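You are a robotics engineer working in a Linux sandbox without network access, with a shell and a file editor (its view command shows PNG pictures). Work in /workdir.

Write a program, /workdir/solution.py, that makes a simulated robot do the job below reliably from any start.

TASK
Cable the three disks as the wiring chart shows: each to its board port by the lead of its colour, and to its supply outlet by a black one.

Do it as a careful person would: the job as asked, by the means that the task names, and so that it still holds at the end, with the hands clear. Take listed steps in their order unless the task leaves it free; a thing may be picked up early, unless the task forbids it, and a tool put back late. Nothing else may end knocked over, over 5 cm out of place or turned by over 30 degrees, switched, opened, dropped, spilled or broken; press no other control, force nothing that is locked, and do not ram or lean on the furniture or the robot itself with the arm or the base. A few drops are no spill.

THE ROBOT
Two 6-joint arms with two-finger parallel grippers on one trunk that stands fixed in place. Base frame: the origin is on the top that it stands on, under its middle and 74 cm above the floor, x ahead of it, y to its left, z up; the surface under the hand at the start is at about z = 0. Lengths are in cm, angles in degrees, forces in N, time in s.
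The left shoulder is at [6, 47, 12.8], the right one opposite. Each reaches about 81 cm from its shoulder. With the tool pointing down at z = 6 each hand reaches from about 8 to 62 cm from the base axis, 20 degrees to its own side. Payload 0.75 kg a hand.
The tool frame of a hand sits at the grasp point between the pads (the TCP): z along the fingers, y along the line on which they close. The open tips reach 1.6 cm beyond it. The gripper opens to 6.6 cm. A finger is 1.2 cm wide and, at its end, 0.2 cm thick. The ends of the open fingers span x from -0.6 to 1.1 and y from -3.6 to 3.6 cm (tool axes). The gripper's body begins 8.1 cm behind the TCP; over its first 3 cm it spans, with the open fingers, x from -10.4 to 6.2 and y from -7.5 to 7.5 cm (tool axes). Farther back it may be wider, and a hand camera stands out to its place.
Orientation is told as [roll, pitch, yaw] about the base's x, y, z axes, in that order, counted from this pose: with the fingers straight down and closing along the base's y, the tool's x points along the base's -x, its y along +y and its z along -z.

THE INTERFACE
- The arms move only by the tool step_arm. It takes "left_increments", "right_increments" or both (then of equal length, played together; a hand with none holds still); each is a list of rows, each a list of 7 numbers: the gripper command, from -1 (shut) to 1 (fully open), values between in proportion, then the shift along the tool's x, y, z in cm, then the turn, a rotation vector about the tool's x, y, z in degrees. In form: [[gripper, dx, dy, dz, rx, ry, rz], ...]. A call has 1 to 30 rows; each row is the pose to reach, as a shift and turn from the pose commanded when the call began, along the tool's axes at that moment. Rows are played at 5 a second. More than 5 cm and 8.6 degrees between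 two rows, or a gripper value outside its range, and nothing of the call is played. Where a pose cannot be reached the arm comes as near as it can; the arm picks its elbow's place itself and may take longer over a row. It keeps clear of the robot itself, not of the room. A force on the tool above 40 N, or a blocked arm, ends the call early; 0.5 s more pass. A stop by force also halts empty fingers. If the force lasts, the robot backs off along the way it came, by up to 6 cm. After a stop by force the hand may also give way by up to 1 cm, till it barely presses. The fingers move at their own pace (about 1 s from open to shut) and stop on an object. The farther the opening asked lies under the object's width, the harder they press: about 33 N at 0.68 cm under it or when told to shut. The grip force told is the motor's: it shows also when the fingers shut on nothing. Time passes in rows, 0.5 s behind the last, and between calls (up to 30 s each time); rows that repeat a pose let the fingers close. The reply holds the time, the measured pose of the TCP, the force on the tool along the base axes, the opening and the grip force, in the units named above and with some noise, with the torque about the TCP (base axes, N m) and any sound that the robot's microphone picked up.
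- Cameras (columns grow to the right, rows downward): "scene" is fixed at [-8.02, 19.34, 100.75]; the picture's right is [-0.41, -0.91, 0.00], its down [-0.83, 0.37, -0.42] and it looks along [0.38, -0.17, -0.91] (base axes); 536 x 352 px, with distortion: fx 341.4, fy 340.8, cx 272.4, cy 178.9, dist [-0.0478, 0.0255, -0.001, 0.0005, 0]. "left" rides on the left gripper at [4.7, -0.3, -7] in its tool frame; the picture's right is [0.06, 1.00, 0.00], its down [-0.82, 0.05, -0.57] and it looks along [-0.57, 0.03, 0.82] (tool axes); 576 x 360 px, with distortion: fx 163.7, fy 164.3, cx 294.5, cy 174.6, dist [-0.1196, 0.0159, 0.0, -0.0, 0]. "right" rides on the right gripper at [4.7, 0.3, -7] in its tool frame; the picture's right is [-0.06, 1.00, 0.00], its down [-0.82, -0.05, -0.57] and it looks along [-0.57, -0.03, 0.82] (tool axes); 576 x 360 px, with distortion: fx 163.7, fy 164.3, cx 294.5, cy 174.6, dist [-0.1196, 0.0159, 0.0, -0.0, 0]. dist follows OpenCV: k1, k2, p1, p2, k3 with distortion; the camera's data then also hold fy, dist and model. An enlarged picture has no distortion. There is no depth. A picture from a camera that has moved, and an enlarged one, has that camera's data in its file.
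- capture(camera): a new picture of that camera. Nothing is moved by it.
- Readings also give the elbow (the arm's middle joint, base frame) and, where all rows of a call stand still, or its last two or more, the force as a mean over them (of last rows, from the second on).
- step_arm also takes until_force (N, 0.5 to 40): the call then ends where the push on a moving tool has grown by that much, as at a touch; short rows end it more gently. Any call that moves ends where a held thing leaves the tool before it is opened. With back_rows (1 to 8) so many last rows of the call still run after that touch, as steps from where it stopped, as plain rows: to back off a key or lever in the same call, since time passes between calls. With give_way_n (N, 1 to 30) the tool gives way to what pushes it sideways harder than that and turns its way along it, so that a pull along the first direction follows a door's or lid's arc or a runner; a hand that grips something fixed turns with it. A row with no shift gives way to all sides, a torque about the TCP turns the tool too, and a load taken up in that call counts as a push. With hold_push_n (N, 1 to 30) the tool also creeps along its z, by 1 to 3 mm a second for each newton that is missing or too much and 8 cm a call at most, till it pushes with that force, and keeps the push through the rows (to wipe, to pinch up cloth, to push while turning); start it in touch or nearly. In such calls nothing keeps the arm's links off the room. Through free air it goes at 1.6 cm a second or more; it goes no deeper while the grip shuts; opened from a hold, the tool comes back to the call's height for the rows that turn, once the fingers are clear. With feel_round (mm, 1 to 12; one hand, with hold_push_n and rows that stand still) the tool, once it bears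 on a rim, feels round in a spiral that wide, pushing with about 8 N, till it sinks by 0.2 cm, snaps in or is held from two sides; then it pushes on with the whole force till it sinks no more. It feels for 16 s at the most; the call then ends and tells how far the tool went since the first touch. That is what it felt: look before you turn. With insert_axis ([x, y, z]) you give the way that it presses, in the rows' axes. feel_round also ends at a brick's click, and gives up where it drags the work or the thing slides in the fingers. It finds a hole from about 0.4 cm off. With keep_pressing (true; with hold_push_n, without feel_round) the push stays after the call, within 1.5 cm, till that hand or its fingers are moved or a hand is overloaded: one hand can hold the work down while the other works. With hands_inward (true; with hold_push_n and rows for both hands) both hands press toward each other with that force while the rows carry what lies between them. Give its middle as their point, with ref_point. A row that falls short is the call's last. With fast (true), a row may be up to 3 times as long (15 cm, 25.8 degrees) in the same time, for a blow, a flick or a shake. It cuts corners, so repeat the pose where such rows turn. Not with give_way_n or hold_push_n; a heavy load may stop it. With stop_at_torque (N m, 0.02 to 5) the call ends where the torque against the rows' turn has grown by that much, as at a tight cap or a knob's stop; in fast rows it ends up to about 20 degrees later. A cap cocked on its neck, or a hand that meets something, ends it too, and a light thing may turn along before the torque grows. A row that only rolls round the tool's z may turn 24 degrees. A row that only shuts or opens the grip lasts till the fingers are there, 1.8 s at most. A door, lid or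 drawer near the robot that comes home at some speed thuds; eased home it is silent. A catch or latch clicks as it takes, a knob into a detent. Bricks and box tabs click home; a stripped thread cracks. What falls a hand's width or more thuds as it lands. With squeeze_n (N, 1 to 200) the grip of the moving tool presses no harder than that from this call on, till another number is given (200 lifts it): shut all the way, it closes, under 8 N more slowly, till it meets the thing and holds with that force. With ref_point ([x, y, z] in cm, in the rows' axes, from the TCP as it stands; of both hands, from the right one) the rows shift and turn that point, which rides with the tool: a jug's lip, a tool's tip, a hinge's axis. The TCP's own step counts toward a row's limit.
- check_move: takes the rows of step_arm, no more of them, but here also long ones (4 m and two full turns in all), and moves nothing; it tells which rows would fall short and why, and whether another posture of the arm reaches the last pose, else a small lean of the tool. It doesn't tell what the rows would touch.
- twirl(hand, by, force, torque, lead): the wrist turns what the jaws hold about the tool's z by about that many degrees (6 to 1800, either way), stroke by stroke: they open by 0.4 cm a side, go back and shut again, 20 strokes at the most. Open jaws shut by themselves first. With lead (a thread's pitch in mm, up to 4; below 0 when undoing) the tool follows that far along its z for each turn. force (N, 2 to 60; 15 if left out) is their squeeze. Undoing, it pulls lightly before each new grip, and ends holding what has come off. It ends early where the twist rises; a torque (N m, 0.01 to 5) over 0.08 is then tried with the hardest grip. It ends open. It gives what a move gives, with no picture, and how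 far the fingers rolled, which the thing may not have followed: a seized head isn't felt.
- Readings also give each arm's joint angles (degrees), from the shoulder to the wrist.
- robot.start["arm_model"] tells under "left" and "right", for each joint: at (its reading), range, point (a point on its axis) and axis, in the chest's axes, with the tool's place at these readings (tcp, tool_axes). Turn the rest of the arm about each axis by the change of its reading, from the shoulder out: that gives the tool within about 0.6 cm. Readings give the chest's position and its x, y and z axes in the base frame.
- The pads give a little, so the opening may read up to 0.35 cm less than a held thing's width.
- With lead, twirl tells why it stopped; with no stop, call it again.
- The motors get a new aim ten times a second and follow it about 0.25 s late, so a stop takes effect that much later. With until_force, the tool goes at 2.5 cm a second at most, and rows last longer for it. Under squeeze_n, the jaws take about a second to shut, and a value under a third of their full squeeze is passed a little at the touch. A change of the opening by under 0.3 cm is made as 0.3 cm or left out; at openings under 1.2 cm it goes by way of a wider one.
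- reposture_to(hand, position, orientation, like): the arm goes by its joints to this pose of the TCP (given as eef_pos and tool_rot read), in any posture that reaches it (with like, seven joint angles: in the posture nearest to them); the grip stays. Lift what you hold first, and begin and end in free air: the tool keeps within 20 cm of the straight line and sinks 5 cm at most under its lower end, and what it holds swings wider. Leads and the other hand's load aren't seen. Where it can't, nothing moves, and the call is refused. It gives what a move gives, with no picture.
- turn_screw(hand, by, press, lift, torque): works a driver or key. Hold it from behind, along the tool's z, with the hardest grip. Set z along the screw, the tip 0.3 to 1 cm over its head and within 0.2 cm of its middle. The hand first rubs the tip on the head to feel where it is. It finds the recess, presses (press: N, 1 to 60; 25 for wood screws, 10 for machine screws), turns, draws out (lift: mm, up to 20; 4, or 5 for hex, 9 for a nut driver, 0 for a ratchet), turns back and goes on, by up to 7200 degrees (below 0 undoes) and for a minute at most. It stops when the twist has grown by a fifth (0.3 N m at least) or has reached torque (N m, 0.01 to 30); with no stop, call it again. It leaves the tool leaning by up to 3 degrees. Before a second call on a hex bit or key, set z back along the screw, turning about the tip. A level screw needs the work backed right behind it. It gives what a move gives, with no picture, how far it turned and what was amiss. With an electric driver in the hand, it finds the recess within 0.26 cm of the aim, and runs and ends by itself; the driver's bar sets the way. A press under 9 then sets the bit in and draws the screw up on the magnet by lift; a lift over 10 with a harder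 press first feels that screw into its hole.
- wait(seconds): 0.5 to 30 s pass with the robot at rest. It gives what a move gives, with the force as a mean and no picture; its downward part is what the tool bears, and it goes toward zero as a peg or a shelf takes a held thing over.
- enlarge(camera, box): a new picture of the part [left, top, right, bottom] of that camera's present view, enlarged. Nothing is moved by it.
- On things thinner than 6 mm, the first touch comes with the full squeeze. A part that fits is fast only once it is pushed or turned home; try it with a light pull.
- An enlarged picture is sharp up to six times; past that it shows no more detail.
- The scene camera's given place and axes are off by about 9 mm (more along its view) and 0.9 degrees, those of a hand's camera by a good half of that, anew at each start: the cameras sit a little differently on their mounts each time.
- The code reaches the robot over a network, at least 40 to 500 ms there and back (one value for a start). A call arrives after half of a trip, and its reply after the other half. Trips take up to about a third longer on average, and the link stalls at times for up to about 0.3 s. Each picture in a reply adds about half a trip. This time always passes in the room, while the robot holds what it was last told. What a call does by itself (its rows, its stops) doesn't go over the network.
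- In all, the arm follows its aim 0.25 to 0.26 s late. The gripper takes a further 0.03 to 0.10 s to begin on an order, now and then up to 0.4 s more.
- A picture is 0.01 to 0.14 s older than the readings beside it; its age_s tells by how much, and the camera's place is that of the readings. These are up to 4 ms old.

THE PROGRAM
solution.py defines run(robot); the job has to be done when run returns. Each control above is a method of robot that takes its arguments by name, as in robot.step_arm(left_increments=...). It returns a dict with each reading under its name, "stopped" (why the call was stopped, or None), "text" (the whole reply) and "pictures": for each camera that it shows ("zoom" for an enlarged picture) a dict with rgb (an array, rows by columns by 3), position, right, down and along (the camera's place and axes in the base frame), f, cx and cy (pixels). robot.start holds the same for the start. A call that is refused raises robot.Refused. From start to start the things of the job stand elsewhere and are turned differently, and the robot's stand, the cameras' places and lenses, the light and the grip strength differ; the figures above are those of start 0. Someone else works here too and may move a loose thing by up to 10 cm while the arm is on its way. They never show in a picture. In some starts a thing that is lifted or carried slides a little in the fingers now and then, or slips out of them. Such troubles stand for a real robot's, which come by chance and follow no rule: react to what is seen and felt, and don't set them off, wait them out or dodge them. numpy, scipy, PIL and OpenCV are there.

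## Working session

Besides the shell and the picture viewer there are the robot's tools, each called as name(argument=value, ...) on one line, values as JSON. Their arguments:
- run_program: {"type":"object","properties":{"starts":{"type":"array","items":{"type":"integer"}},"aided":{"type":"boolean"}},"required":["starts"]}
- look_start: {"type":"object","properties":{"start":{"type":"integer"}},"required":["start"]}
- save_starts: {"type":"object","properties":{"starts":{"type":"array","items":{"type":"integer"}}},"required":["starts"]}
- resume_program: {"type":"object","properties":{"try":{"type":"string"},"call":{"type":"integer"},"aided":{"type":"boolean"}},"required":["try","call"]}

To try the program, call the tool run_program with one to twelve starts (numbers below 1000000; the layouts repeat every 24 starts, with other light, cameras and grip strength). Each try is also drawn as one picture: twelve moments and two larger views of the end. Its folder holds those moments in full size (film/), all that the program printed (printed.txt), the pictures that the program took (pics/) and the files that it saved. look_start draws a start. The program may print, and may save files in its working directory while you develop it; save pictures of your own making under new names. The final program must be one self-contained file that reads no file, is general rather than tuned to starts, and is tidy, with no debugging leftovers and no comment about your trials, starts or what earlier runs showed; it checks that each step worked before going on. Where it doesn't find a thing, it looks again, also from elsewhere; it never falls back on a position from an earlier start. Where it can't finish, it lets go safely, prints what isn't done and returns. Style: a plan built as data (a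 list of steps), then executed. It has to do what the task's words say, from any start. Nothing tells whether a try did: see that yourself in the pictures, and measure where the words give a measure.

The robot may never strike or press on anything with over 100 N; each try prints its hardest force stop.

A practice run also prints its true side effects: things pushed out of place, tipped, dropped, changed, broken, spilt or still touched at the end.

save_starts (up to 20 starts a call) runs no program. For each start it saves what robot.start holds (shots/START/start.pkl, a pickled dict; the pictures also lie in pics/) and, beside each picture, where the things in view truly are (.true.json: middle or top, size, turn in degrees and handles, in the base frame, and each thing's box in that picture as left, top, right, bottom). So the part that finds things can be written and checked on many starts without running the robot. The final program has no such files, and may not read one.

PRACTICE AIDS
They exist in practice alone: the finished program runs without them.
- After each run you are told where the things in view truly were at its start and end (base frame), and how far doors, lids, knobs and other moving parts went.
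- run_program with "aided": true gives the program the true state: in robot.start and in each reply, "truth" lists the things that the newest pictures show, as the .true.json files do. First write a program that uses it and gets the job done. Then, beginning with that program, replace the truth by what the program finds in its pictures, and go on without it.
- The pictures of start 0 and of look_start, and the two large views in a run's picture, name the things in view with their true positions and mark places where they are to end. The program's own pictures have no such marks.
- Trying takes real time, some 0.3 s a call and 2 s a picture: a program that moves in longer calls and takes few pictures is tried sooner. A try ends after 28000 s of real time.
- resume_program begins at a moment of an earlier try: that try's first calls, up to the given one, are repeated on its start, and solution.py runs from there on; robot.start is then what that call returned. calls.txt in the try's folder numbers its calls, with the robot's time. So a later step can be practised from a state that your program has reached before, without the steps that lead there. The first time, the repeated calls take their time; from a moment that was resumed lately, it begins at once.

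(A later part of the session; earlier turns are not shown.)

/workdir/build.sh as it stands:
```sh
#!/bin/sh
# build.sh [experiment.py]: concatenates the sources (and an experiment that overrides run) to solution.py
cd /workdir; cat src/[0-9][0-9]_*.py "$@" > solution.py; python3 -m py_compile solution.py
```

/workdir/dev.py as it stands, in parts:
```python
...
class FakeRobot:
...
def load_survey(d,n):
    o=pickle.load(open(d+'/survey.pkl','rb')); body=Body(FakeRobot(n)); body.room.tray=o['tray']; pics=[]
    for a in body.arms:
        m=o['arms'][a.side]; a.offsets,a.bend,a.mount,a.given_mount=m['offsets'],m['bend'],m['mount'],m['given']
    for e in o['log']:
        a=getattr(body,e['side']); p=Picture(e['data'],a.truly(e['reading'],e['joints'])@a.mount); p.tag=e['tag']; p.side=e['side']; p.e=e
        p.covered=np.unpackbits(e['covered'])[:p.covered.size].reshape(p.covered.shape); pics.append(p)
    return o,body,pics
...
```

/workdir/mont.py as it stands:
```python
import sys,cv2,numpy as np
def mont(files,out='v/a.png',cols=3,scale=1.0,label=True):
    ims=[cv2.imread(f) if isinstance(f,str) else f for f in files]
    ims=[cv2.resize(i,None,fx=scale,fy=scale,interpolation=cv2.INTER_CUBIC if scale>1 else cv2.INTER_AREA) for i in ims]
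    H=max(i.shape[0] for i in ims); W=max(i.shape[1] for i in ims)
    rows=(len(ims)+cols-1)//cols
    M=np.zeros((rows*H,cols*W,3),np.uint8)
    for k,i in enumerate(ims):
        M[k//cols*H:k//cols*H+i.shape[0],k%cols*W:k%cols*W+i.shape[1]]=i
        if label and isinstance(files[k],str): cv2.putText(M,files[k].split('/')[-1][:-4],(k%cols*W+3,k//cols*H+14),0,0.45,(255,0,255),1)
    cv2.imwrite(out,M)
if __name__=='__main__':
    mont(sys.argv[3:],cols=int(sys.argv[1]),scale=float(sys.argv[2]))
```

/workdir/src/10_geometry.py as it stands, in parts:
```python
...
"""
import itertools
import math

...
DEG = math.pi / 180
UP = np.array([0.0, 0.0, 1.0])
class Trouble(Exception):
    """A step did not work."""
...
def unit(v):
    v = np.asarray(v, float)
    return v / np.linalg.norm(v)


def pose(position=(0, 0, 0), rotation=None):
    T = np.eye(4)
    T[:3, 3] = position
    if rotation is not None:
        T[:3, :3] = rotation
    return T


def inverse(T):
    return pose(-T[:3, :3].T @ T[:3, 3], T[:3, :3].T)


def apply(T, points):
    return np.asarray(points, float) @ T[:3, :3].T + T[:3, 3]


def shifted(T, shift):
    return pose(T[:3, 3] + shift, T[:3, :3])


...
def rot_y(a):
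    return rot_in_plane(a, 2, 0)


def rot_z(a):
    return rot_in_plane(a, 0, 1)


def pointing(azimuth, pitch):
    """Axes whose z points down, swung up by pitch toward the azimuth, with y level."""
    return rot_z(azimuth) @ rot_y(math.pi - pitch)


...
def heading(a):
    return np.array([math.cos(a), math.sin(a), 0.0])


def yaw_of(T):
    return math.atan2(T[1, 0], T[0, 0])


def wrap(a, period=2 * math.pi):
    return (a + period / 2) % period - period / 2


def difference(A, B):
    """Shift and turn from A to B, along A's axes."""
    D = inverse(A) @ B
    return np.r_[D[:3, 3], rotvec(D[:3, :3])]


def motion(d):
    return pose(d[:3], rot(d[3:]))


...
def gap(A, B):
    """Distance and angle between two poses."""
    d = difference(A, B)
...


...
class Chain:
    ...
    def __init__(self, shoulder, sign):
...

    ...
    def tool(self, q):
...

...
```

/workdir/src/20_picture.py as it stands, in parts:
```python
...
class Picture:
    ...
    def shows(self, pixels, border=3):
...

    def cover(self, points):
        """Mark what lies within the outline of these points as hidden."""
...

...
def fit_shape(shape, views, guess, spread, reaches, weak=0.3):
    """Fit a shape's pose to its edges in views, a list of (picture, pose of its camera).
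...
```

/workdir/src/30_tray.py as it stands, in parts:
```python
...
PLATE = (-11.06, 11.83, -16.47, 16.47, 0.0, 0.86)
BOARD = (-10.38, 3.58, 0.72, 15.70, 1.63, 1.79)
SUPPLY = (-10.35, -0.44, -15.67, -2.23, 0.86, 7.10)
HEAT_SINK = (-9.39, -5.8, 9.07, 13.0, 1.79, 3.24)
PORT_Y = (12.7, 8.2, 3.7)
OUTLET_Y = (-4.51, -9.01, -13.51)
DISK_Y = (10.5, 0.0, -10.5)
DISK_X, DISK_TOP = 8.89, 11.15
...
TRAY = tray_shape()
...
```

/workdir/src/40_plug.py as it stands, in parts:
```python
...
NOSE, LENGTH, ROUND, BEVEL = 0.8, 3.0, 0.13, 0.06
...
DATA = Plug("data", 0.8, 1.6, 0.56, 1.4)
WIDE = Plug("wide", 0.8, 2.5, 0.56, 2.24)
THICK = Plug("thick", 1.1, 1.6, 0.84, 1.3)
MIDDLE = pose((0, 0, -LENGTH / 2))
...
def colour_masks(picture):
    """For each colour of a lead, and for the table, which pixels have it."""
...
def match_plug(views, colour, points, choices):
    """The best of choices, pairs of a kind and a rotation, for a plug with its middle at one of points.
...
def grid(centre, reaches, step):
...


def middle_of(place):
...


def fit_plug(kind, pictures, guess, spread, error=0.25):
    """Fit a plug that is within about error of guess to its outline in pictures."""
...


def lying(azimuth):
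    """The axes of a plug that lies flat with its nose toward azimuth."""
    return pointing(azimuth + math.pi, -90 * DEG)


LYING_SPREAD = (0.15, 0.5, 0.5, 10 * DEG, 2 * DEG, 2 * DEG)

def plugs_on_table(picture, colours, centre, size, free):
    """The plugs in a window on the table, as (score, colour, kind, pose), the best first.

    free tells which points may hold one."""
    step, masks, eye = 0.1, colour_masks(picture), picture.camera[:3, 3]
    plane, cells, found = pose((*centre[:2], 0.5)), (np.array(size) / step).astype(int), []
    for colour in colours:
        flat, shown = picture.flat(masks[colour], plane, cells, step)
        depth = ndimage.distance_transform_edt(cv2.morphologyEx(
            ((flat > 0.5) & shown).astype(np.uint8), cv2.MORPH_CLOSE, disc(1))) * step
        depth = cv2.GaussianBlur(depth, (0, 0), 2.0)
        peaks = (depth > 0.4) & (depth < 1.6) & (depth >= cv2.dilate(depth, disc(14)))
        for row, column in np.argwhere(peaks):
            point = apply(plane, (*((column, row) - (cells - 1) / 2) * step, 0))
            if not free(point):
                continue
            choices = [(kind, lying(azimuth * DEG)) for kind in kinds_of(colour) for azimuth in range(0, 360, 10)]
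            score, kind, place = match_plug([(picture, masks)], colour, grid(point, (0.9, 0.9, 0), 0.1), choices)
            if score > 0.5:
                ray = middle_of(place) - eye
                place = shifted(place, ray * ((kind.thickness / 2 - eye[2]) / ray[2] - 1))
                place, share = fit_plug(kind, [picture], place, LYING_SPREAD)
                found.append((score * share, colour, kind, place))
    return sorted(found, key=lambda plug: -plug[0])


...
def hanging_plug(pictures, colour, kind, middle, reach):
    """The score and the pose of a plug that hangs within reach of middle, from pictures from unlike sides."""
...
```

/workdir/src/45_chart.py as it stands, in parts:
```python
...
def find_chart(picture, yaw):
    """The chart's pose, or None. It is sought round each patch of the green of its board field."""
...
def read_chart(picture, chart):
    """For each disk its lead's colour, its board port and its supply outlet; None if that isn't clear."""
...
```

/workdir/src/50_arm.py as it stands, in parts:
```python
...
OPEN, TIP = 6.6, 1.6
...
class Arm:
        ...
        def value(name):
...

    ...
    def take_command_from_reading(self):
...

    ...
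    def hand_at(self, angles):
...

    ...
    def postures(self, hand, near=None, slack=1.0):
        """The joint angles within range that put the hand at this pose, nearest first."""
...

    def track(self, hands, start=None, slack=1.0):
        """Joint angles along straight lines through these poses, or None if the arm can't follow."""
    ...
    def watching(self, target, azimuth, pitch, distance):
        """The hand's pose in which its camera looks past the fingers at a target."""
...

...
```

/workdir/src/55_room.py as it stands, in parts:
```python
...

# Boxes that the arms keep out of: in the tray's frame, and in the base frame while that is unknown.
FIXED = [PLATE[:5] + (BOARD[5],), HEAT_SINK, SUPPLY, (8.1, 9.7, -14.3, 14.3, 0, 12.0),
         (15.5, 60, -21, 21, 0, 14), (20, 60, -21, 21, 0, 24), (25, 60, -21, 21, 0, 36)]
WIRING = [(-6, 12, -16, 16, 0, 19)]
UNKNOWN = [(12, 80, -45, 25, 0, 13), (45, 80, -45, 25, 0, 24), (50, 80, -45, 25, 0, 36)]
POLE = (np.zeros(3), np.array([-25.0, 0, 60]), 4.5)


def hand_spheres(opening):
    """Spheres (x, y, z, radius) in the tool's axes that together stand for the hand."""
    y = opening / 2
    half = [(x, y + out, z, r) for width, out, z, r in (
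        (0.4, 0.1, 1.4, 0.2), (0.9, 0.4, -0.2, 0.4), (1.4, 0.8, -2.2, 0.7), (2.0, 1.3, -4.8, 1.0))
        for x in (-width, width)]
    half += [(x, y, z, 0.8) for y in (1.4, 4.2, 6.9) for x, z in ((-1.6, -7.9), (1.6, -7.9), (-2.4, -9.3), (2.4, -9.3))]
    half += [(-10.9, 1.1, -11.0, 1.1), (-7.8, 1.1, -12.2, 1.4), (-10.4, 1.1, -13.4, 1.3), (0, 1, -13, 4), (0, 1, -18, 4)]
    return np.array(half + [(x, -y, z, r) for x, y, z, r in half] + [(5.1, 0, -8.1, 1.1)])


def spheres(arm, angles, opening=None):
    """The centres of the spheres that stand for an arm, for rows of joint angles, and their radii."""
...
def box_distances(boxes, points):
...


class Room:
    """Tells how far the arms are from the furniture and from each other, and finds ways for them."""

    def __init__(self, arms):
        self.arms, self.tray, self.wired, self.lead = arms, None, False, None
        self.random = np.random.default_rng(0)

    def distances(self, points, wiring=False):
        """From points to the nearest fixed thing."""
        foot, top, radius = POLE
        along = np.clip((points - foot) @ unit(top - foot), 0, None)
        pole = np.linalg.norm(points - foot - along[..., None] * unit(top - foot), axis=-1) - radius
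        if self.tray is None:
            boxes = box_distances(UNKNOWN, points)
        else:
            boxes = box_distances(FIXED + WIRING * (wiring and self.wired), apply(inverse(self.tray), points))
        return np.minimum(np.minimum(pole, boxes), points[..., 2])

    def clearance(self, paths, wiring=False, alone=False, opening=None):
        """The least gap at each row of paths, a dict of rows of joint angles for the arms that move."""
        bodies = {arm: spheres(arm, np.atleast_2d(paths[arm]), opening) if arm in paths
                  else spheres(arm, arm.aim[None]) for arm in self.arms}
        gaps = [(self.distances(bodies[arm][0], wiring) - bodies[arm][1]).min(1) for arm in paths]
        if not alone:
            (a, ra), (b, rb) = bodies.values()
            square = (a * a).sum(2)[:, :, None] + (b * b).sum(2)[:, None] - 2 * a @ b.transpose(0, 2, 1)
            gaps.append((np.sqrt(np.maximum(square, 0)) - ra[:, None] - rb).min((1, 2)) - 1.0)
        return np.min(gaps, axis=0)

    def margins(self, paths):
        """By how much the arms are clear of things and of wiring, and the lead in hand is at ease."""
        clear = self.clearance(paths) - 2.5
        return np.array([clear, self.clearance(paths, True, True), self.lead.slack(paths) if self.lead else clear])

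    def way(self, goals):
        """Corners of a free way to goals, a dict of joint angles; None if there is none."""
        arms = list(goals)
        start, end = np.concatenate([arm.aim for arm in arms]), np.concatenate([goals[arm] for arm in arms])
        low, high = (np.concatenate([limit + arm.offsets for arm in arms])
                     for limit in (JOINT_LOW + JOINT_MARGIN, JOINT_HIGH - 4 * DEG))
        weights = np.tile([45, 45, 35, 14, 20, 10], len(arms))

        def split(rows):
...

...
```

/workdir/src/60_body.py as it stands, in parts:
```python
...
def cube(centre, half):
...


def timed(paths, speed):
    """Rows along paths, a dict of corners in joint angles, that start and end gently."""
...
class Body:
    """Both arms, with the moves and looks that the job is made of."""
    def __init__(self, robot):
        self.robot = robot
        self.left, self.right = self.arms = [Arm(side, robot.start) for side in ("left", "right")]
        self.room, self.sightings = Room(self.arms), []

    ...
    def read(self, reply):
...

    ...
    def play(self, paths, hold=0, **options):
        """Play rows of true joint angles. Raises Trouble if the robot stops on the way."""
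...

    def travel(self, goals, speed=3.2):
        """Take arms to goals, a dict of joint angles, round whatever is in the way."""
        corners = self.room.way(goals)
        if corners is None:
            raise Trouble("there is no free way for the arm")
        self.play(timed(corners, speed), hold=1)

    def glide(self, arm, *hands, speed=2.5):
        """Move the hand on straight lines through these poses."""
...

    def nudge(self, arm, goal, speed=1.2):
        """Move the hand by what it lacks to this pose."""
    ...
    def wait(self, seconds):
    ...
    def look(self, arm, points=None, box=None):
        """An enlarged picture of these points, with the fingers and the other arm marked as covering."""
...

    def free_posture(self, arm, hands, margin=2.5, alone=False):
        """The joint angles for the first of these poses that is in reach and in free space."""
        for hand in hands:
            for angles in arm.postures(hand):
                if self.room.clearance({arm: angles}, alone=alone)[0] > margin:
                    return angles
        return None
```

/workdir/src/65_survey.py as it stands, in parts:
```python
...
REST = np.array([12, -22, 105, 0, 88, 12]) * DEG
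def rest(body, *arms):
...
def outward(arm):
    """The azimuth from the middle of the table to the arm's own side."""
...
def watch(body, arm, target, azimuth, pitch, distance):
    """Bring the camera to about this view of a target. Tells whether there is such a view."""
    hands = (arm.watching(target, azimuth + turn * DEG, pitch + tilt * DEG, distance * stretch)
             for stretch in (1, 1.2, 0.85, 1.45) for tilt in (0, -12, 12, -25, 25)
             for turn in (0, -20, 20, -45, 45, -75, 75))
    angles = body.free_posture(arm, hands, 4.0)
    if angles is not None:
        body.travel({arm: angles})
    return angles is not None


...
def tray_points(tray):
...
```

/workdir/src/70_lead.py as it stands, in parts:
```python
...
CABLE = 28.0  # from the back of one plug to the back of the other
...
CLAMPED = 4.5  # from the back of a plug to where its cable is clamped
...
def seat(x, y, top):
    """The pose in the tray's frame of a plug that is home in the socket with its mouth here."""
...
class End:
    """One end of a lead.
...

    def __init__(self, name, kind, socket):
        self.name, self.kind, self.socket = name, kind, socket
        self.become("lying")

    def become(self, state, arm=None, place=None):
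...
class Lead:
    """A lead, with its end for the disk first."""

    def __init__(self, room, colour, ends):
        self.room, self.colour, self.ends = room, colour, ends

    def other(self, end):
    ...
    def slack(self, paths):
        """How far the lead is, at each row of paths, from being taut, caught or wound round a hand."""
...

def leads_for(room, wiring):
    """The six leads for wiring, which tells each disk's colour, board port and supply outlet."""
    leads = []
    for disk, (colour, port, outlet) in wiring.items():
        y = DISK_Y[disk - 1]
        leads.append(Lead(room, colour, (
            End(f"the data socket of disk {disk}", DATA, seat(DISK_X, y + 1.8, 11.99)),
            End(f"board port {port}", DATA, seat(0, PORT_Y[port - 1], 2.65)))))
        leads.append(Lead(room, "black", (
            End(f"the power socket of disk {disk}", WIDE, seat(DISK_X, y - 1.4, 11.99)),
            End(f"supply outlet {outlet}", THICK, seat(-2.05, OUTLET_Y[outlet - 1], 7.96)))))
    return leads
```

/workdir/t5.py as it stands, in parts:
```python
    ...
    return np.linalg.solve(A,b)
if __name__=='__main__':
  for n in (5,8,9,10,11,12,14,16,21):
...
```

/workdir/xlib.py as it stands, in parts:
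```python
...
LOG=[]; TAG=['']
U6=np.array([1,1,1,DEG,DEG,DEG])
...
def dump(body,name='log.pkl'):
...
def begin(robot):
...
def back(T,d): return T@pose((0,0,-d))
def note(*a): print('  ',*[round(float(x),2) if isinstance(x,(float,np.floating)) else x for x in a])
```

```bash
cd /workdir && python3 - <<'EOF'
s=open('src/55_room.py').read()
a=s.index('# Boxes that the arms keep out of'); b=s.index('def hand_spheres')
s=s[:a]+'''# Boxes that the arms keep out of: in the tray's frame, and in the base frame while that is unknown.
ON_TRAY = [PLATE[:5] + (BOARD[5],), HEAT_SINK, SUPPLY, (8.1, 9.7, -14.3, 14.3, 0, 12.0)]
BEHIND_TRAY = [(14.5, 60, -35, 28, 0, 14), (19, 60, -35, 28, 0, 24), (24, 60, -35, 28, 0, 36)]
WIRING = [(-5, 12, -16, 16, 0, 21)]
UNKNOWN = [(12, 80, -45, 25, 0, 13), (45, 80, -45, 25, 0, 24), (50, 80, -45, 25, 0, 36)]
POLE = (np.zeros(3), np.array([-25.0, 0, 60]), 4.5)
TABLE_EDGE = -5.0


'''+s[b:]
a=s.index('    def __init__(self, arms):'); b=s.index('    def margins(self, paths):')
s=s[:a]+'''    def __init__(self, arms):
        self.arms, self.tray, self.chart, self.wired, self.lead = arms, None, None, False, None
        self.feet = [(x - 9, x + 9, y - 9, y + 9, 0, 2) for x, y, _ in (arm.chain.shoulder for arm in arms)]
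        self.random = np.random.default_rng(0)

    def distances(self, points, wiring=False):
        """From points to the nearest thing that stands on the table."""
        foot, top, radius = POLE
        along = np.clip((points - foot) @ unit(top - foot), 0, None)
        pole = np.linalg.norm(points - foot - along[..., None] * unit(top - foot), axis=-1) - radius
        things = [(np.eye(4), self.feet + UNKNOWN * (self.tray is None))]
        if self.tray is not None:
            things.append((self.tray, ON_TRAY + WIRING * (wiring and self.wired) + BEHIND_TRAY * (self.chart is None)))
        if self.chart is not None:
            things += [(self.chart, [STAND]), (self.chart @ CARD, [SHEET])]
        return np.min([pole] + [box_distances(boxes, apply(inverse(place), points)) for place, boxes in things], axis=0)

    def backdrop(self, eye, point):
        """By how much the line of sight misses dark things beyond a point."""
        ray = unit(point - eye)
        line = point + np.linspace(0.1, 1, 10)[:, None] * ray * point[2] / max(-ray[2], point[2] / 60)
        feet = np.array([arm.chain.shoulder for arm in self.arms]) * (1, 1, 0.5)
        return min(self.distances(line).min(), np.linalg.norm(line[:, None] - feet, axis=2).min() - 12,
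                   line[-1, 0] - TABLE_EDGE + line[-1, 2])

    def clearance(self, paths, wiring=False, opening=None):
        """The least gap to the table and the things on it at each row of paths, a dict of rows of
        joint angles for the arms that move."""
        bodies = [spheres(arm, np.atleast_2d(rows), opening) for arm, rows in paths.items()]
        return np.min([(np.minimum(self.distances(centres, wiring), centres[..., 2]) - radii).min(1)
                       for centres, radii in bodies], axis=0)

    def apart(self, paths):
        """The least gap between the arms at each row of paths."""
        (a, ra), (b, rb) = (spheres(arm, np.atleast_2d(paths.get(arm, arm.aim))) for arm in self.arms)
        square = (a * a).sum(2)[:, :, None] + (b * b).sum(2)[:, None] - 2 * a @ b.transpose(0, 2, 1)
        return (np.sqrt(np.maximum(square, 0)) - ra[:, None] - rb).min((1, 2))

'''+s[b:]
s=s.replace('''        clear = self.clearance(paths) - 2.5
        return np.array([clear, self.clearance(paths, True, True), self.lead.slack(paths) if self.lead else clear])
''','''        clear = self.clearance(paths) - 2.5
        return np.array([clear, self.apart(paths) - 3.5, self.clearance(paths, True) if self.wired else clear,
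                         self.lead.slack(paths) if self.lead else clear])
''')
s=s.replace('"""By how much the arms are clear of things and of wiring, and the lead in hand is at ease."""','"""By how much the arms are clear of things, each other and the wiring, and the lead in hand is at ease."""')
open('src/55_room.py','w').write(s)

s=open('src/60_body.py').read()
a=s.index('    def free_posture')
s=s[:a]+'''    def free_posture(self, arm, hands, margin):
        """The joint angles for the first of these poses that is in reach and in free space."""
        for hand in hands:
            for angles in arm.postures(hand):
                if self.room.margins({arm: angles[None]}).min() > margin:
                    return angles
        return None


'''
s=s.replace("self.room, self.sightings = Room(self.arms), []","self.room, self.sightings, self.plugs = Room(self.arms), [], []")
s=s.replace('''    def travel(self, goals, speed=3.2):
        """Take arms to goals, a dict of joint angles, round whatever is in the way."""
        corners = self.room.way(goals)
        if corners is None:
            raise Trouble("there is no free way for the arm")
        self.play(timed(corners, speed), hold=1)
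''','''    def travel(self, *choices):
        """Take arms round whatever is in the way to the first of these goals that they can get to.

        A goal is a dict of joint angles."""
        for goals in choices:
            corners = self.room.way(goals)
            if corners is not None:
                self.play(timed(corners, 2.5 if any(arm.opening == 0 for arm in goals) else 3.2), hold=1)
                return goals
        raise Trouble("there is no free way for the arm")
''')
open('src/60_body.py','w').write(s)

s=open('src/65_survey.py').read()
s=s.replace("angles = body.free_posture(arm, hands, 4.0)","angles = body.free_posture(arm, hands, 1.0)")
s=s.rstrip('\n')+'''


def study_chart(body):
    """Find the chart behind the tray and return the wiring that it shows."""
    room = body.room
    for arm, y, azimuth, pitch, distance in ((body.right, -5, 5, 48, 40), (body.left, 0, -10, 48, 40),
                                             (body.right, -12, 0, 60, 34), (body.left, 6, -20, 60, 34),
                                             (body.right, 4, 20, 36, 34), (body.left, -8, -30, 36, 34)):
        rest(body, body.other(arm))
        card = (room.tray @ pose((21, y, 0)) if room.chart is None else room.chart) @ CARD
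        if watch(body, arm, apply(card, (0, -14, 0)), yaw_of(room.tray) + azimuth * DEG, pitch * DEG, distance):
            picture = body.look(arm, apply(card, cube((0, -14, 0), (30 if room.chart is None else 21, 13, 0))))
            chart = find_chart(picture, yaw_of(room.tray))
            if chart is not None:
                room.chart, wiring = chart, read_chart(picture, chart)
                if wiring:
                    return wiring
    raise Trouble("the wiring chart can't be read")


def scan(body, arm, centre, turn=0):
    """Look at a part of the table and note the plugs that lie there."""
    if not watch(body, arm, centre, outward(arm) + turn * DEG, -12 * DEG, 36):
        return
    picture = body.look(arm, cube(centre, (16, 13, 0)))

    def free(point):
        sight = np.linspace(point, picture.camera[:3, 3], 30)
        return point[0] > TABLE_EDGE and body.room.distances(sight).min() > 0

    for plug in plugs_on_table(picture, ("red", "yellow", "blue", "black"), centre, (40, 34), free):
        same = [old for old in body.plugs if np.linalg.norm(middle_of(old.place) - middle_of(plug.place)) < 1.5]
        if plug.score > max([0.42] + [old.score for old in same]):
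            body.plugs = [old for old in body.plugs if not any(old is other for other in same)] + [plug]


def scan_table(body, wanted=None, turn=0):
    """Look round the tray for plugs: everywhere, or till one of the wanted colour is found."""
    body.plugs = []
    for arm in body.arms if wanted != "black" else body.arms[::-1]:
        rest(body, body.other(arm))
        for x, y in ((-18, 14), (-2, 28), (22, 25)):
            scan(body, arm, apply(body.room.tray, (x, -arm.chain.sign * y, 0)) * (1, 1, 0), turn)
        if any(plug.colour == wanted for plug in body.plugs):
            return


'''
open('src/65_survey.py','w').write(s)

s=open('src/40_plug.py').read()
s=s.replace('''LYING_SPREAD = (''','''Sighting = collections.namedtuple("Sighting", "score colour kind place")
LYING_SPREAD = (''')
s=s.replace('"""The plugs in a window on the table, as (score, colour, kind, pose), the best first.\n\n    free tells which points may hold one."""','"""Sightings of plugs in a window on the table. free tells which points may hold one."""')
s=s.replace("found.append((score * share, colour, kind, place))\n    return sorted(found, key=lambda plug: -plug[0])","found.append(Sighting(score * share, colour, kind, place))\n    return found")
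s=s.replace('''def lying(azimuth):''','''def refit_plug(picture, colour, kind, guess, spread, error):
    """Fit a plug that may have shifted by error across the line of sight."""
    points = apply(guess, grid(MIDDLE[:3, 3], (0, error, error), 0.1))
    _, _, matched = match_plug([(picture, colour_masks(picture))], colour, points, [(kind, guess[:3, :3])])
    return max((fit_plug(kind, [picture], start, spread) for start in (guess, matched)), key=lambda fit: fit[1])


def lying(azimuth):''')
open('src/40_plug.py','w').write(s)
s=open('src/10_geometry.py').read()
s=s.replace("import itertools\n","import collections\nimport itertools\n")
open('src/10_geometry.py','w').write(s)

s=open('src/70_lead.py').read()
s=s.replace('''    def __init__(self, name, kind, socket):
        self.name, self.kind, self.socket = name, kind, socket
''','''    def __init__(self, name, colour, kind, socket):
        self.name, self.colour, self.kind, self.socket = name, colour, kind, socket
''')
s=s.replace('''    def __init__(self, room, colour, ends):
        self.room, self.colour, self.ends = room, colour, ends
''','''    def __init__(self, room, *ends):
        self.room, self.ends, self.colour = room, ends, ends[0].colour
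''')
a=s.index('def leads_for')
s=s[:a]+'''def leads_for(room, wiring):
    """The six leads for wiring, which tells each disk's colour, board port and supply outlet."""
    leads = []
    for disk, (colour, port, outlet) in wiring.items():
        y = DISK_Y[disk - 1]
        leads.append(Lead(room, End(f"the data socket of disk {disk}", colour, DATA, seat(DISK_X, y + 1.8, 11.99)),
                          End(f"board port {port}", colour, DATA, seat(0, PORT_Y[port - 1], 2.65))))
        leads.append(Lead(room, End(f"the power socket of disk {disk}", "black", WIDE, seat(DISK_X, y - 1.4, 11.99)),
                          End(f"supply outlet {outlet}", "black", THICK, seat(-2.05, OUTLET_Y[outlet - 1], 7.96))))
    return leads


'''
open('src/70_lead.py','w').write(s)
EOF
cat > src/75_taking.py <<'EOF'
# ---------------------------------------------------------------- taking hold of a lead

SLANT = 50 * DEG  # between the fingers and a plug that they hold
HELD_SPREAD = (0.3, 0.2, 0.3, 3 * DEG, 4 * DEG, 2 * DEG)
CLOSE_SPREAD = (0.25, 0.5, 0.5, 5 * DEG, 3 * DEG, 3 * DEG)
HALF_TURN = pose(rotation=rot_z(math.pi))


def gripping(slant=SLANT, depth=0.25, turned=False):
    """The hand's pose in the frame of a plug, with the pads on its narrow sides."""
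    R = rot_y(-slant) @ rot_z(math.pi * turned)
    return pose(np.array([-depth, 0, -NOSE - 1.15]) - R[:, 2] * TIP, R)


def upright(middle, azimuth):
    """The pose of a plug with its nose down, for a hand that points toward the azimuth."""
    return pose(middle, pointing(azimuth, 0)) @ inverse(MIDDLE)


def backed(hand, distance):
    return hand @ pose((0, 0, -distance))


def raised(T, height):
    return shifted(T, UP * height)


def around(place, half):
    return apply(place @ MIDDLE, cube((0, 0, 0), half))


def best_first(options):
    """What follows the merit in each option, by falling merit."""
    return [option[1] for option in sorted(options, key=lambda option: -option[0])]


def straight_to(arm, hand, start):
    """Joint angles along a straight line from the pose start to the pose hand, or None."""
    paths = (arm.track([start], angles) for angles in arm.postures(hand))
    return next((path[::-1] for path in paths if path is not None), None)


def ease(angles):
    """0 for postures well away from a straight elbow and a straight wrist, below 0 near them."""
    angles = np.atleast_2d(angles) / DEG
    return min(angles[:, 2].min() - 45, 0) / 8 + min(np.abs(angles[:, 4]).min() - 20, 0) / 10


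def check_hold(body, end):
    """See that the plug is in the fingers, and where."""
    arm = end.arm
    if end.state != "clamped" and abs(arm.width - end.kind.width + 0.12) > 0.3:
        raise Trouble(f"the {arm.side} hand has no good hold of the plug")
    picture = body.look(arm, around(end.plug, (0.6, 1.9, 2.1)))
    place, share = refit_plug(picture, end.colour, end.kind, end.plug, HELD_SPREAD, 0.8)
    note("hold", arm.width, share, difference(end.plug, place) / U6)
    if share < 0.4:
        raise Trouble(f"the plug isn't where the {arm.side} hand should have it")
    end.become(end.state, arm, inverse(arm.hand) @ place)


def close_in(body, arm, end, place, grip, spread):
    """Bring the open fingers to a plug, looking again on the way, and shut them. Returns its pose."""
    path = straight_to(arm, place @ grip, backed(place @ grip, 7))
    if path is None:
        raise Trouble(f"the {arm.side} arm can't reach the plug")
    body.travel({arm: path[0]})
    for distance, error in ((2.0, 1.5), (0.0, 0.5)):
        picture = body.look(arm, around(place, (0.6, 1.8 + error, 1.8 + error)))
        new, share = refit_plug(picture, end.colour, end.kind, place, spread, error)
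        note("close in", share, difference(place, new) / U6)
        place = new
        if share < 0.4:
            raise Trouble("the plug isn't where it was")
        body.nudge(arm, backed(place @ grip, distance))
    note("at grasp", difference(place @ grip, arm.hand) / U6)
    body.grip(arm, 0)
    return place


def withdraw(body, arm, opening):
    """Open the fingers and draw the hand back."""
    body.grip(arm, opening)
    arm.load, hand = np.zeros(3), arm.hand_at(arm.aim)
    body.glide(arm, backed(hand, 3), raised(backed(hand, 6), 3), speed=2.0)


def lift(body, end):
    """Raise a plug, nose up if that can be, till the other end is off the table."""
    arm, plug = end.arm, end.arm.hand_at(end.arm.aim) @ end.place
    inward = unit((arm.chain.shoulder - plug[:3, 3]) * (1, 1, 0))
    for shift, tilt in itertools.product((0, 8, 16), (50, 25, 0)):
        high = pose(plug[:3, 3] * (1, 1, 0) + inward * shift + UP * (CABLE + 14), plug[:3, :3] @ rot_y(tilt * DEG))
        hands = [T @ inverse(end.place) for T in (raised(plug, 9), high)]
        path = arm.track(hands)
        if path is not None and body.room.clearance({arm: path[6:]}).min() > 1:
            return body.glide(arm, *hands, speed=2.0)
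    raise Trouble(f"the {arm.side} arm can't lift the lead")


def pick(body, lead, end, arm, plug, grip, state):
    """Pick a plug off the table, and lift it till the other one hangs."""
    rest(body, body.other(arm))
    nearest = sorted((other for other in body.plugs if other.colour == plug.colour),
                     key=lambda other: gap(other.place, plug.place)[0])
    body.plugs = [other for other in body.plugs if not any(other is near for near in nearest[:2])]
    arm.opening = end.kind.width + 1.4
    place = close_in(body, arm, end, plug.place, grip, LYING_SPREAD)
    end.become(state, arm, inverse(arm.hand) @ place)
    lead.other(end).become("hanging")
    check_hold(body, end)
    lift(body, end)


def meeting_places(body, end):
    """Joint angles, best first, in which a hand holds its plug nose up so that the other one hangs
    before the other hand, each with the pose that this plug should then have."""
    room, holder, taker, found = body.room, end.arm, body.other(end.arm), []
    for x, y, z, turn in itertools.product((-17, -21, -25), (0, 6, 12, 18, -8), (11, 17), (0, -20, 20, -40, 40)):
        point = np.array([apply(room.tray, (x, 0, 0))[0], holder.chain.sign * y, z])
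        azimuth = outward(holder) + turn * DEG
        top = pose(point + UP * (CABLE + LENGTH + 3) - heading(azimuth) * 4.4, pointing(azimuth, -150 * DEG))
        holds = holder.postures(top @ inverse(end.place))
        takes = [taker.postures(upright(point, azimuth + k * DEG) @ gripping()) for k in (-25, 0, 25)]
        if holds and all(takes):
            takes = np.array([postures[0] for postures in takes])
            margin = min(room.clearance({taker: takes}, True).min(), room.distances(point) - 4,
                         room.apart({holder: holds[0], taker: takes}).min() - 3)
            backdrop = room.backdrop(point + UP - heading(azimuth) * 0.6, point) if end.colour == "black" else 9
            merit = ease(takes) + ease(holds[0]) + min(margin, 4) + min(backdrop, 9) / 3
            found.append((merit - abs(turn) / 40 - abs(y - 6) / 30 - z / 15, (holds[0], upright(point, azimuth))))
    return best_first(found)


def hang(body, lead, end):
    """Hold one end up so that the other hangs still before the other hand."""
    meetings = meeting_places(body, end)[:5]
    rest(body, body.other(end.arm))
    reached = body.travel(*({end.arm: angles} for angles, _ in meetings))[end.arm]
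    lead.other(end).become("hanging", None, next(place for angles, place in meetings if angles is reached))
    note("meeting", middle_of(lead.other(end).place), yaw_of(lead.other(end).place) / DEG, reached / DEG)
    body.wait(2)


def find_hanging(body, end, arm):
    """Find a plug that hangs, from views with plain table behind it. Its x then points to the arm."""
    room, middle, azimuth = body.room, middle_of(end.place), yaw_of(end.place) + math.pi
    views, pictures, best = [], [], (0.0, None)
    for turn, pitch in itertools.product(range(-60, 61, 20), (12, 25, 38)):
        hand = arm.watching(middle, azimuth + turn * DEG, pitch * DEG, 23)
        angles, eye = body.free_posture(arm, [hand], 0.0), (hand @ arm.mount)[:3, 3]
        if angles is not None:
            backdrop = room.backdrop(eye, middle) if end.colour == "black" else 9
            views.append((min(backdrop, 9) - abs(turn) / 20 + pitch / 15, (angles, unit(eye - middle))))
    for angles, direction in best_first(views):
        if len(pictures) == 5 or best[0] > 0.4:
            break
        if all(direction @ unit(picture.camera[:3, 3] - middle) < math.cos(24 * DEG) for picture in pictures):
            body.travel({arm: angles})
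            pictures.append(body.look(arm, cube(middle, 4.5)))
            for earlier in pictures[-3:-1]:
                found = hanging_plug([earlier, pictures[-1]], end.colour, end.kind, middle, 6.0)
                note("hanging", found[0], middle_of(found[1]) - middle, found[1][:3, 2], wrap(yaw_of(found[1]) - azimuth, math.pi) / DEG)
                best = max(best, found, key=lambda fit: fit[0])
    if best[0] < 0.3:
        raise Trouble("the hanging plug is nowhere to be seen")
    return best[1] @ HALF_TURN if best[1][:3, 0] @ heading(azimuth) > 0 else best[1]


def find_in_reach(body, lead, end, arm, grip):
    """Hang a plug before a hand and find it; if it faces an awkward way, turn it."""
    holder = lead.other(end).arm
    hang(body, lead, lead.other(end))
    for _ in range(3):
        place = find_hanging(body, end, arm)
        path = straight_to(arm, place @ grip, backed(place @ grip, 7))
        if path is not None and body.room.clearance({arm: path}).min() > 1.5 and ease(path) > -1.6:
            return place
        turn = np.clip(wrap(yaw_of(end.place) - yaw_of(place)), -50 * DEG, 50 * DEG)
        about = pose(middle_of(end.place), rot_z(turn)) @ pose(-middle_of(place))
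        rest(body, arm)
        body.glide(holder, about @ holder.hand_at(holder.aim), speed=1.5)
        body.wait(3)
    raise Trouble(f"the {arm.side} arm can't get at the hanging plug")


def take(body, lead, end, arm):
    """Take a plug that hangs from the other hand by the whole lead."""
    place = find_in_reach(body, lead, end, arm, gripping())
    arm.opening = end.kind.width + 2.6
    place = close_in(body, arm, end, place, gripping(), CLOSE_SPREAD)
    end.become("held", arm, inverse(arm.hand) @ place)
    check_hold(body, end)


def clamp(body, lead, end, arm):
    """Take the cable just above a plug that hangs from the other hand."""
    R = rot_y(-72 * DEG)
    grip = pose(np.array([0, 0, -LENGTH - CLAMPED]) - R[:, 2] * 0.4, R)
    place = find_in_reach(body, lead, end, arm, grip)
    arm.opening = 4.0
    place = close_in(body, arm, end, place, grip, CLOSE_SPREAD)
    end.become("clamped", arm, inverse(arm.hand) @ place)
    check_hold(body, end)


def pass_over(body, lead, end, arm):
    """Take a plug that hangs just below the other hand's fingers, which then let go."""
    room, giver, found = body.room, end.arm, []
    start = apply(inverse(room.tray), lead.other(end).plug[:3, 3])
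    for x, y, z, turn in itertools.product((-2, -6, -10, -14), (0, -5, 5, -10, 10), (18, 22, 26), (0, -20, 20, -40, 40)):
        plug = upright(apply(room.tray, (x, start[1] + y, z)), -outward(arm) + turn * DEG)
        gives, takes = giver.postures(plug @ HALF_TURN @ inverse(end.place)), arm.postures(plug @ gripping())
        if gives and takes:
            margin = min(room.clearance({giver: gives[0], arm: takes[0]}, True)[0] + 1, lead.slack({giver: gives[0][None]})[0])
            backdrop = room.backdrop((plug @ gripping() @ arm.mount)[:3, 3], middle_of(plug))
            merit = ease(gives[0]) + ease(takes[0]) + 2 * min(margin, 1.5) + min(backdrop, 5) / 3
            found.append((merit, {giver: gives[0]}))
    body.travel(*best_first(found)[:5])
    check_hold(body, end)
    arm.opening = end.kind.width + 2.6
    place = close_in(body, arm, end, end.plug @ HALF_TURN, gripping(), CLOSE_SPREAD)
    if abs(arm.width - end.kind.width + 0.12) > 0.3:
        withdraw(body, arm, 4.0)
        raise Trouble(f"the {arm.side} hand has missed the plug")
    end.become("held", arm, inverse(arm.hand) @ place)
    withdraw(body, giver, 3.0)
    rest(body, giver)


def let_go(body, lead, end, arm):
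    """Bring a plug under the other hand, and leave it to hang from that."""
    keeper, found = lead.other(end), []
    for (holding, plug), turn, pitch in itertools.product(meeting_places(body, keeper)[:3], (0, -30, 30), (50, 20, -20, -40)):
        hand = pose(middle_of(plug) + UP * 10, pointing(yaw_of(plug) + (turn + 180 * (pitch > 0)) * DEG, pitch * DEG))
        for angles in arm.postures(hand)[:1]:
            goals = {keeper.arm: holding, arm: angles}
            margin = body.room.margins({key: value[None] for key, value in goals.items()}).min()
            found.append((min(margin, 0) - (hand @ end.place)[2, 2], goals))
    body.travel(*best_first(found)[:6])
    end.become("hanging")
    withdraw(body, arm, OPEN)


EOF
cat > src/80_plugging.py <<'EOF'
# ---------------------------------------------------------------- plugging in

PUSH = 30  # newtons
HOME = 0.17  # a plug that stands out of its socket by more than this isn't home


def way_in(room, arm, end, place):
    """Joint angles from above a socket down to where a plug at this place in the hand is home, or None."""
    hand = room.tray @ end.socket @ inverse(place)
    path = straight_to(arm, hand, raised(hand, NOSE + 5))
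    return path if path is not None and room.clearance({arm: path[-1]}, opening=3.0)[0] > 0.1 else None


def waiting_postures(room, lead, end, arm, path):
    """Joint angles, best first, in which a hand keeps its end of a lead close by while the other
    arm goes along path."""
    waiter, anchor, found = end.arm, lead.other(end).anchor({arm: path[-1]})[0], []
    for x, y, z, turn in itertools.product((0, -5, -10), (10, 13, 16, 19), (0, 5, 10), (0, 35, 70)):
        point = anchor + room.tray[:3, :3] @ (x, -waiter.chain.sign * y, z)
        plug = pose(point - UP * (LENGTH + end.used), pointing(waiter.chain.sign * (90 - turn) * DEG, 0))
        for angles in waiter.postures(plug @ inverse(end.place))[:1]:
            paths = {arm: path[[0, -1]], waiter: np.array([angles] * 2)}
            margin = min(room.apart(paths).min() - 3, room.clearance({waiter: angles}, True)[0] - 1, lead.slack(paths).min())
            if margin > -1:
                found.append((2 * min(margin, 1.5) + ease(angles) - np.abs(angles - waiter.aim).sum() / 2, angles))
    return best_first(found)


def sight_socket(body, arm, end, plug):
    """The pose that a plug would have when home, as the hand's camera tells it."""
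    tray = body.room.tray
    picture = body.look(arm, apply(tray @ end.socket, cube((-3, 0, 0), (3, 9, 4))))
    picture.cover(around(plug, (0.6, end.kind.width / 2 + 0.1, 1.6)))
    seen, share = fit_shape(TRAY, [(picture, picture.camera)], tray, np.array([0.3] * 3 + [0.6 * DEG] * 3),
                            (9, 7, 5, 4, 3, 2, 2))
    note("socket", share, difference(tray @ end.socket, seen @ end.socket) / U6)
    if share < 0.35:
        raise Trouble(f"{end.name} can't be seen")
    return seen @ end.socket


def press(body, arm, socket, **options):
    """Push along the socket's axis."""
    body.read(body.robot.step_arm(**{f"{arm.side}_increments": [[-1, 0, 0, 0, 0, 0, 0]] * 10}, hold_push_n=PUSH,
                                  insert_axis=(socket[:3, 2] @ arm.command[:3, :3]).tolist(), **options))
    arm.take_command_from_reading()


def standing_out(body, arm, end, plug, socket):
    """By how much a plug stands out of its socket; infinite if it isn't seen there."""
    picture = body.look(arm, around(socket, (0.6, 2.6, 2.9)))
    place, share = fit_plug(end.kind, [picture], plug, HELD_SPREAD)
    picture.cover(around(place, (0.5, end.kind.width / 2, 1.0)))
    tray, seen = fit_shape(TRAY, [(picture, picture.camera)], socket @ inverse(end.socket), np.array([0.2] * 3 + [0.05 * DEG] * 3), (10, 7, 5, 3, 2))
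    d = difference(tray @ end.socket, place)
    picture.e['place'] = place; picture.e['tray'] = tray
    note("stands out", share, seen, d / U6)
    return -d[2]


def plug_in(body, lead, end, arm):
    """Put a plug into its socket and let go; the other hand follows if it has the other end."""
    room, other = body.room, lead.other(end)
    path = way_in(room, arm, end, end.place)
    if path is None:
        raise Trouble(f"the {arm.side} arm can't reach {end.name}")
    if other.arm:
        body.travel(*({arm: path[0], other.arm: angles} for angles in waiting_postures(room, lead, other, arm, path)[:5]))
    else:
        body.travel({arm: path[0]})
    socket = room.tray @ end.socket
    for _ in range(3):
        body.nudge(arm, raised(socket, NOSE + 1.2) @ inverse(end.place))
        check_hold(body, end)
        socket = sight_socket(body, arm, end, end.plug)
        for height in (0.5, 0.3, 0.3):
            body.nudge(arm, raised(socket, NOSE + height) @ inverse(end.place))
            note("err", difference(socket, end.plug) / U6)
            if np.linalg.norm(difference(socket, end.plug)[:2]) < 0.1:
                break
        press(body, arm, socket, feel_round=4)
        note("pressed", difference(socket, end.plug) / U6)
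        if standing_out(body, arm, end, end.plug, socket) < HOME:
            break
        body.glide(arm, raised(arm.hand_at(arm.aim), 1.5), speed=1.0)
    else:
        raise Trouble(f"the plug doesn't go into {end.name}")
    end.become("seated", None, socket)
    withdraw(body, arm, end.kind.width + 0.6)
    room.wired = True
    rest(body, arm)


EOF
cat > src/90_plan.py <<'EOF'
# ---------------------------------------------------------------- the plan

Step = collections.namedtuple("Step", "action end arm details", defaults=((),))
TABLE_GRIPS = ((50, False), (58, False), (68, False), (90, False), (90, True), (112, True), (130, True))


def ways_to_pick(body, lead):
    """The steps that pick up one of the plugs seen, each with its cost."""
    for plug, arm, (slant, turned) in itertools.product(body.plugs, body.arms, TABLE_GRIPS):
        grip = gripping(slant * DEG, plug.kind.thickness / 2 - 0.07 - 0.52 * abs(math.cos(slant * DEG)), turned)
        ends = [end for end in lead.ends if (end.colour, end.kind) == (plug.colour, plug.kind)]
        path = straight_to(arm, plug.place @ grip, backed(plug.place @ grip, 7)) if ends else None
        if path is not None:
            centres, radii = spheres(arm, path, plug.kind.width + 1.4)
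            margin = (body.room.distances(centres, True) - radii).min()
            if margin > 0.5 and (centres[..., 2] - radii).min() > -0.4:
                cost = slant / 40 - ease(path) - min(margin, 3) / 2 - 3 * min(plug.score, 0.6)
                for end in ends:
                    usable = not turned and slant < 70 and way_in(body.room, arm, end, inverse(grip)) is not None
                    yield cost, Step(pick, end, arm, (plug, grip, "held" if usable else "lifted"))


def plan_lead(body, lead):
    """The cheapest list of steps that gets both ends of a lead from where they are into their sockets."""
    paths = {(arm, end): way_in(body.room, arm, end, inverse(gripping())) for arm in body.arms for end in lead.ends}

    def moves(states):
        """Each step that can come next, with its cost and the new states of the ends that it changes."""
        free = [arm for arm in body.arms if all(arm is not holder for _, holder in states.values())]
        if all(state == "lying" for state, _ in states.values()):
            for cost, step in ways_to_pick(body, lead):
                yield cost, step, {step.end: (step.details[2], step.arm), lead.other(step.end): ("hanging", None)}
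        for end, (state, arm) in states.items():
            other, keeper = states[lead.other(end)]
            for taker in free:
                if state == "hanging":
                    yield 2, Step(take, end, taker), {end: ("held", taker)}
                    yield 2, Step(clamp, end, taker), {end: ("clamped", taker)}
                if state == "clamped":
                    yield 4, Step(pass_over, end, taker), {end: ("held", taker)}
            if arm and other in ("held", "lifted"):
                yield 3, Step(let_go, end, arm), {end: ("hanging", None)}
            if state == "held" and other in ("held", "clamped", "seated") and paths[arm, end] is not None:
                cost = 1 - 3 * ease(paths[arm, end]) + 3 * (other != "seated" and end is lead.ends[1])
                yield cost, Step(plug_in, end, arm), {end: ("seated", None)}

    open_plans, visited = [(0.0, {end: (end.state, end.arm) for end in lead.ends}, [])], []
    while open_plans:
        open_plans.sort(key=lambda plan: -plan[0])
        total, states, steps = open_plans.pop()
        if all(state == "seated" for state, _ in states.values()):
            return steps
        if states not in visited:
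            visited.append(states)
            open_plans += [(total + cost, {**states, **changes}, steps + [step]) for cost, step, changes in moves(states)]
    raise Trouble(f"there is no way to fit the {lead.colour} lead")


EOF
cat > x6.py <<'EOF'
def run(robot):
  body=begin(robot); L,R=body.arms
  try:
    TAG[0]='chart'; wiring=study_chart(body); note(wiring,body.room.chart[:3,3],body.room.tray[:3,3],yaw_of(body.room.tray)/DEG)
    TAG[0]='scan'; scan_table(body); note([(p.colour[:3]+p.kind.name[0],round(p.score,2),middle_of(p.place)[:2].round().tolist()) for p in body.plugs])
    leads=leads_for(body.room,wiring)
    for k in ORDER:
        lead=body.room.lead=leads[k]
        for step in plan_lead(body,lead):
            print(step.action.__name__,step.arm.side,step.end.name,len(LOG)); TAG[0]=step.action.__name__
            step.action(body,lead,step.end,step.arm,*step.details)
        body.room.lead=None; robot.capture(camera='scene')
    TAG[0]='end'
    for arm,az in ((L,-50),(R,20)):
        watch(body,arm,apply(body.room.tray,(2,0,12)),az*DEG,45*DEG,32); body.look(arm,tray_points(body.room.tray)+UP*4); rest(body,arm)
  except Trouble as e: print('TROUBLE',e)
  finally: dump(body)
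ORDER=(2,3,4,1,0,5)
EOF
./build.sh xlib.py x6.py && echo ok
```

```text
ok
```

```bash
cd /workdir && cat > sim.py <<'EOF'
import dev
from dev import *
import traceback
G=dev.__dict__; G['note']=lambda *a:None; G['U6']=np.ones(6); rng=np.random.default_rng(1)
class Pic:
    e={}
    def __init__(s,c): s.camera=c
ROWS=[0]
def play(self,paths,hold=0,**o):
    ROWS[0]+=len(next(iter(paths.values())))
    for arm,rows in paths.items():
        arm.told=arm.joints=rows[-1]-arm.offsets; arm.reading=arm.command=arm.chain.tool(arm.told)
        if arm.opening>0: arm.width=arm.opening
def grip(self,arm,opening,**o): arm.opening=opening; arm.width=opening or max(arm.width-2.72,0.2)
Body.play=play; Body.grip=grip; Body.wait=lambda s,t:None; Body.look=lambda s,arm,*a,**k:Pic(arm.hand@arm.mount); Body.synchronise=lambda s,a:None
G['check_hold']=lambda b,e:None
G['refit_plug']=lambda p,c,k,g,s,e:(g,0.9)
HID={}
def hanging(pics,colour,kind,middle,reach):
    end=[e for e in BODY.room.lead.ends if e.state=='hanging'][0]; holder=BODY.room.lead.other(end).arm; key=id(end.place)
    if key not in HID: HID[key]=(end.place,inverse(holder.hand)@pose(rng.normal(0,1.5,3))@end.place@motion(np.r_[0,0,0,rng.normal(0,8,2)*DEG,rng.normal(0,20)*DEG]))
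    return 0.7,holder.hand@HID[key][1]
G['hanging_plug']=hanging
G['sight_socket']=lambda body,arm,end,plug: body.room.tray@end.socket
G['press']=lambda body,arm,socket,**o: body.glide(arm,raised(arm.hand,-1.1))
G['standing_out']=lambda *a:0.0
def layout(n):
    f='layouts.pkl'; D=pickle.load(open(f,'rb')) if glob.glob(f) else {}
    return D[n]
def simulate(n,order=(2,3,4,1,0,5),verbose=False):
    global BODY
    tray,chart,plugs=layout(n); body=BODY=Body(FakeRobot(n)); room=body.room; room.tray,room.chart=tray,chart
    body.plugs=[Sighting(s,c,{'data':DATA,'wide':WIDE,'thick':THICK}[k],T) for s,c,k,T in plugs]
    for arm in body.arms: play(body,{arm:REST[None]})
    leads=leads_for(room,{1:('red',1,1),2:('yellow',2,2),3:('blue',3,3)}); t0=time.time(); ROWS[0]=0; out=[]
    for k in order:
        lead=room.lead=leads[k]; s=f'{lead.colour[:3]}{k//2+1}:'
        try:
            for step in plan_lead(body,lead):
                s+=f' {step.action.__name__[:4]}-{step.arm.side[0]}{lead.ends.index(step.end)}'; t=time.time()
                step.action(body,lead,step.end,step.arm,*step.details)
                if time.time()-t>4: s+=f'[{time.time()-t:.0f}s]'
        except Trouble as e:
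            s+=f' !!{e} @'+'/'.join(f.name for f in traceback.extract_tb(e.__traceback__)[1:])
            for arm in body.arms: arm.opening=OPEN; arm.load=np.zeros(3); play(body,{arm:REST[None]})
        out.append(s)
    print(n,tray[:2,3],f'{time.time()-t0:.0f}s rows',ROWS[0]); print('   '+'\n   '.join(s for s in out if verbose or '!!' in s or '[' in s))
if __name__=='__main__':
    for n in eval(sys.argv[1]): simulate(n,verbose=len(sys.argv)>2)
EOF
cat > t6.py <<'EOF'
from dev import *
D={}
for n in (5,8,9,10,11,12,14,16,21):
    o,body,pics=load_survey(f'runs/017_start{n}',n); tray=o['tray']
    C=find_chart([p for p in pics if p.tag=='chart'][0],yaw_of(tray)); plugs=[]
    for f in glob.glob(f'shots/{n}/**/*.true.json',recursive=True):
        J=json.load(open(f)); J=J['things'] if isinstance(J,dict) else J
        for t in J:
            if 'plug' in t['name']:
                c=np.array(t.get('centre',t.get('middle'))); 
                if any(np.linalg.norm(middle_of(p[3])-c)<1 for p in plugs): continue
                kind='data' if 'data' in t['name'] else 'wide' if t['size'][1]>2 else 'thick'
                to=np.arctan2(*(tray[:2,3]-c[:2])[::-1]); d=wrap(t['yaw']*DEG-to,np.pi); d=d if abs(d)<50*DEG else 0
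                plugs.append((0.7,t['name'].split()[0],kind,pose(c,lying(to+d))@inverse(MIDDLE)))
    print(n,len(plugs),''.join(sorted(p[1][0]+p[2][0]+' ' for p in plugs))); D[n]=(tray,C,plugs)
pickle.dump(D,open('layouts.pkl','wb'))
EOF
python3 t6.py; time python3 sim.py "(5,16,12)" v
```

```text
5 10 bd bd bt bw bw bw rd rd yd yd 
8 10 bd bd bt bt bw bw rd rd yd yd 
9 10 bd bd bt bt bw bw rd rd yd yd 
10 10 bd bd bt bt bw bw rd rd yd yd 
11 10 bd bd bt bt bw bw rd rd yd yd 
12 10 bd bd bt bt bw bw rd rd yd yd 
14 10 bd bd bt bt bw bw rd rd yd yd 
16 10 bd bd bt bt bw bw rd rd yd yd 
21 10 bd bd bt bt bw bw rd rd yd yd 
5 [23.01 -6.41] 6s rows 1026
   yel2: pick-l0 take-r1 plug-l0 !!the left arm can't reach the data socket of disk 2 @plug_in
   bla2: pick-r0 clam-l1 plug-r0 !!the right arm can't reach the power socket of disk 2 @plug_in
   blu3: pick-l1 take-r0 plug-r0 !!the right arm can't reach the data socket of disk 3 @plug_in
   bla1: pick-r1 take-l0 plug-l0 !!the left arm can't reach the power socket of disk 1 @plug_in
   red1: pick-l0 take-r1 plug-l0 !!the left arm can't reach the data socket of disk 1 @plug_in
   bla3: !!there is no way to fit the black lead @plan_lead
16 [ 28.24 -26.62] 16s rows 250
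   yel2: pick-l1 take-r0 let_-l1 !!there is no free way for the arm @let_go/travel
   bla2: pick-r0 !!the right arm can't lift the lead @pick/lift
   blu3: !!there is no way to fit the blue lead @plan_lead
   bla1: pick-r0 !!the right arm can't lift the lead @pick/lift
   red1: pick-r0 !!the right arm can't lift the lead @pick/lift
   bla3: !!there is no way to fit the black lead @plan_lead
12 [33.52 -6.96] 3s rows 816
   yel2: pick-l1 take-r0 plug-r0 !!the right arm can't reach the data socket of disk 2 @plug_in
   bla2: pick-r0 clam-l1 plug-r0 !!the right arm can't reach the power socket of disk 2 @plug_in
   blu3: pick-l1 take-r0 plug-r0 !!the right arm can't reach the data socket of disk 3 @plug_in
   bla1: pick-r1 take-l0 plug-l0 !!the left arm can't reach the power socket of disk 1 @plug_in
   red1: pick-l0 take-r1 plug-l0 !!the left arm can't reach the data socket of disk 1 @plug_in
   bla3: !!there is no way to fit the black lead @plan_lead
real	0m25.588s
user	0m25.593s
sys	0m0.185s
```

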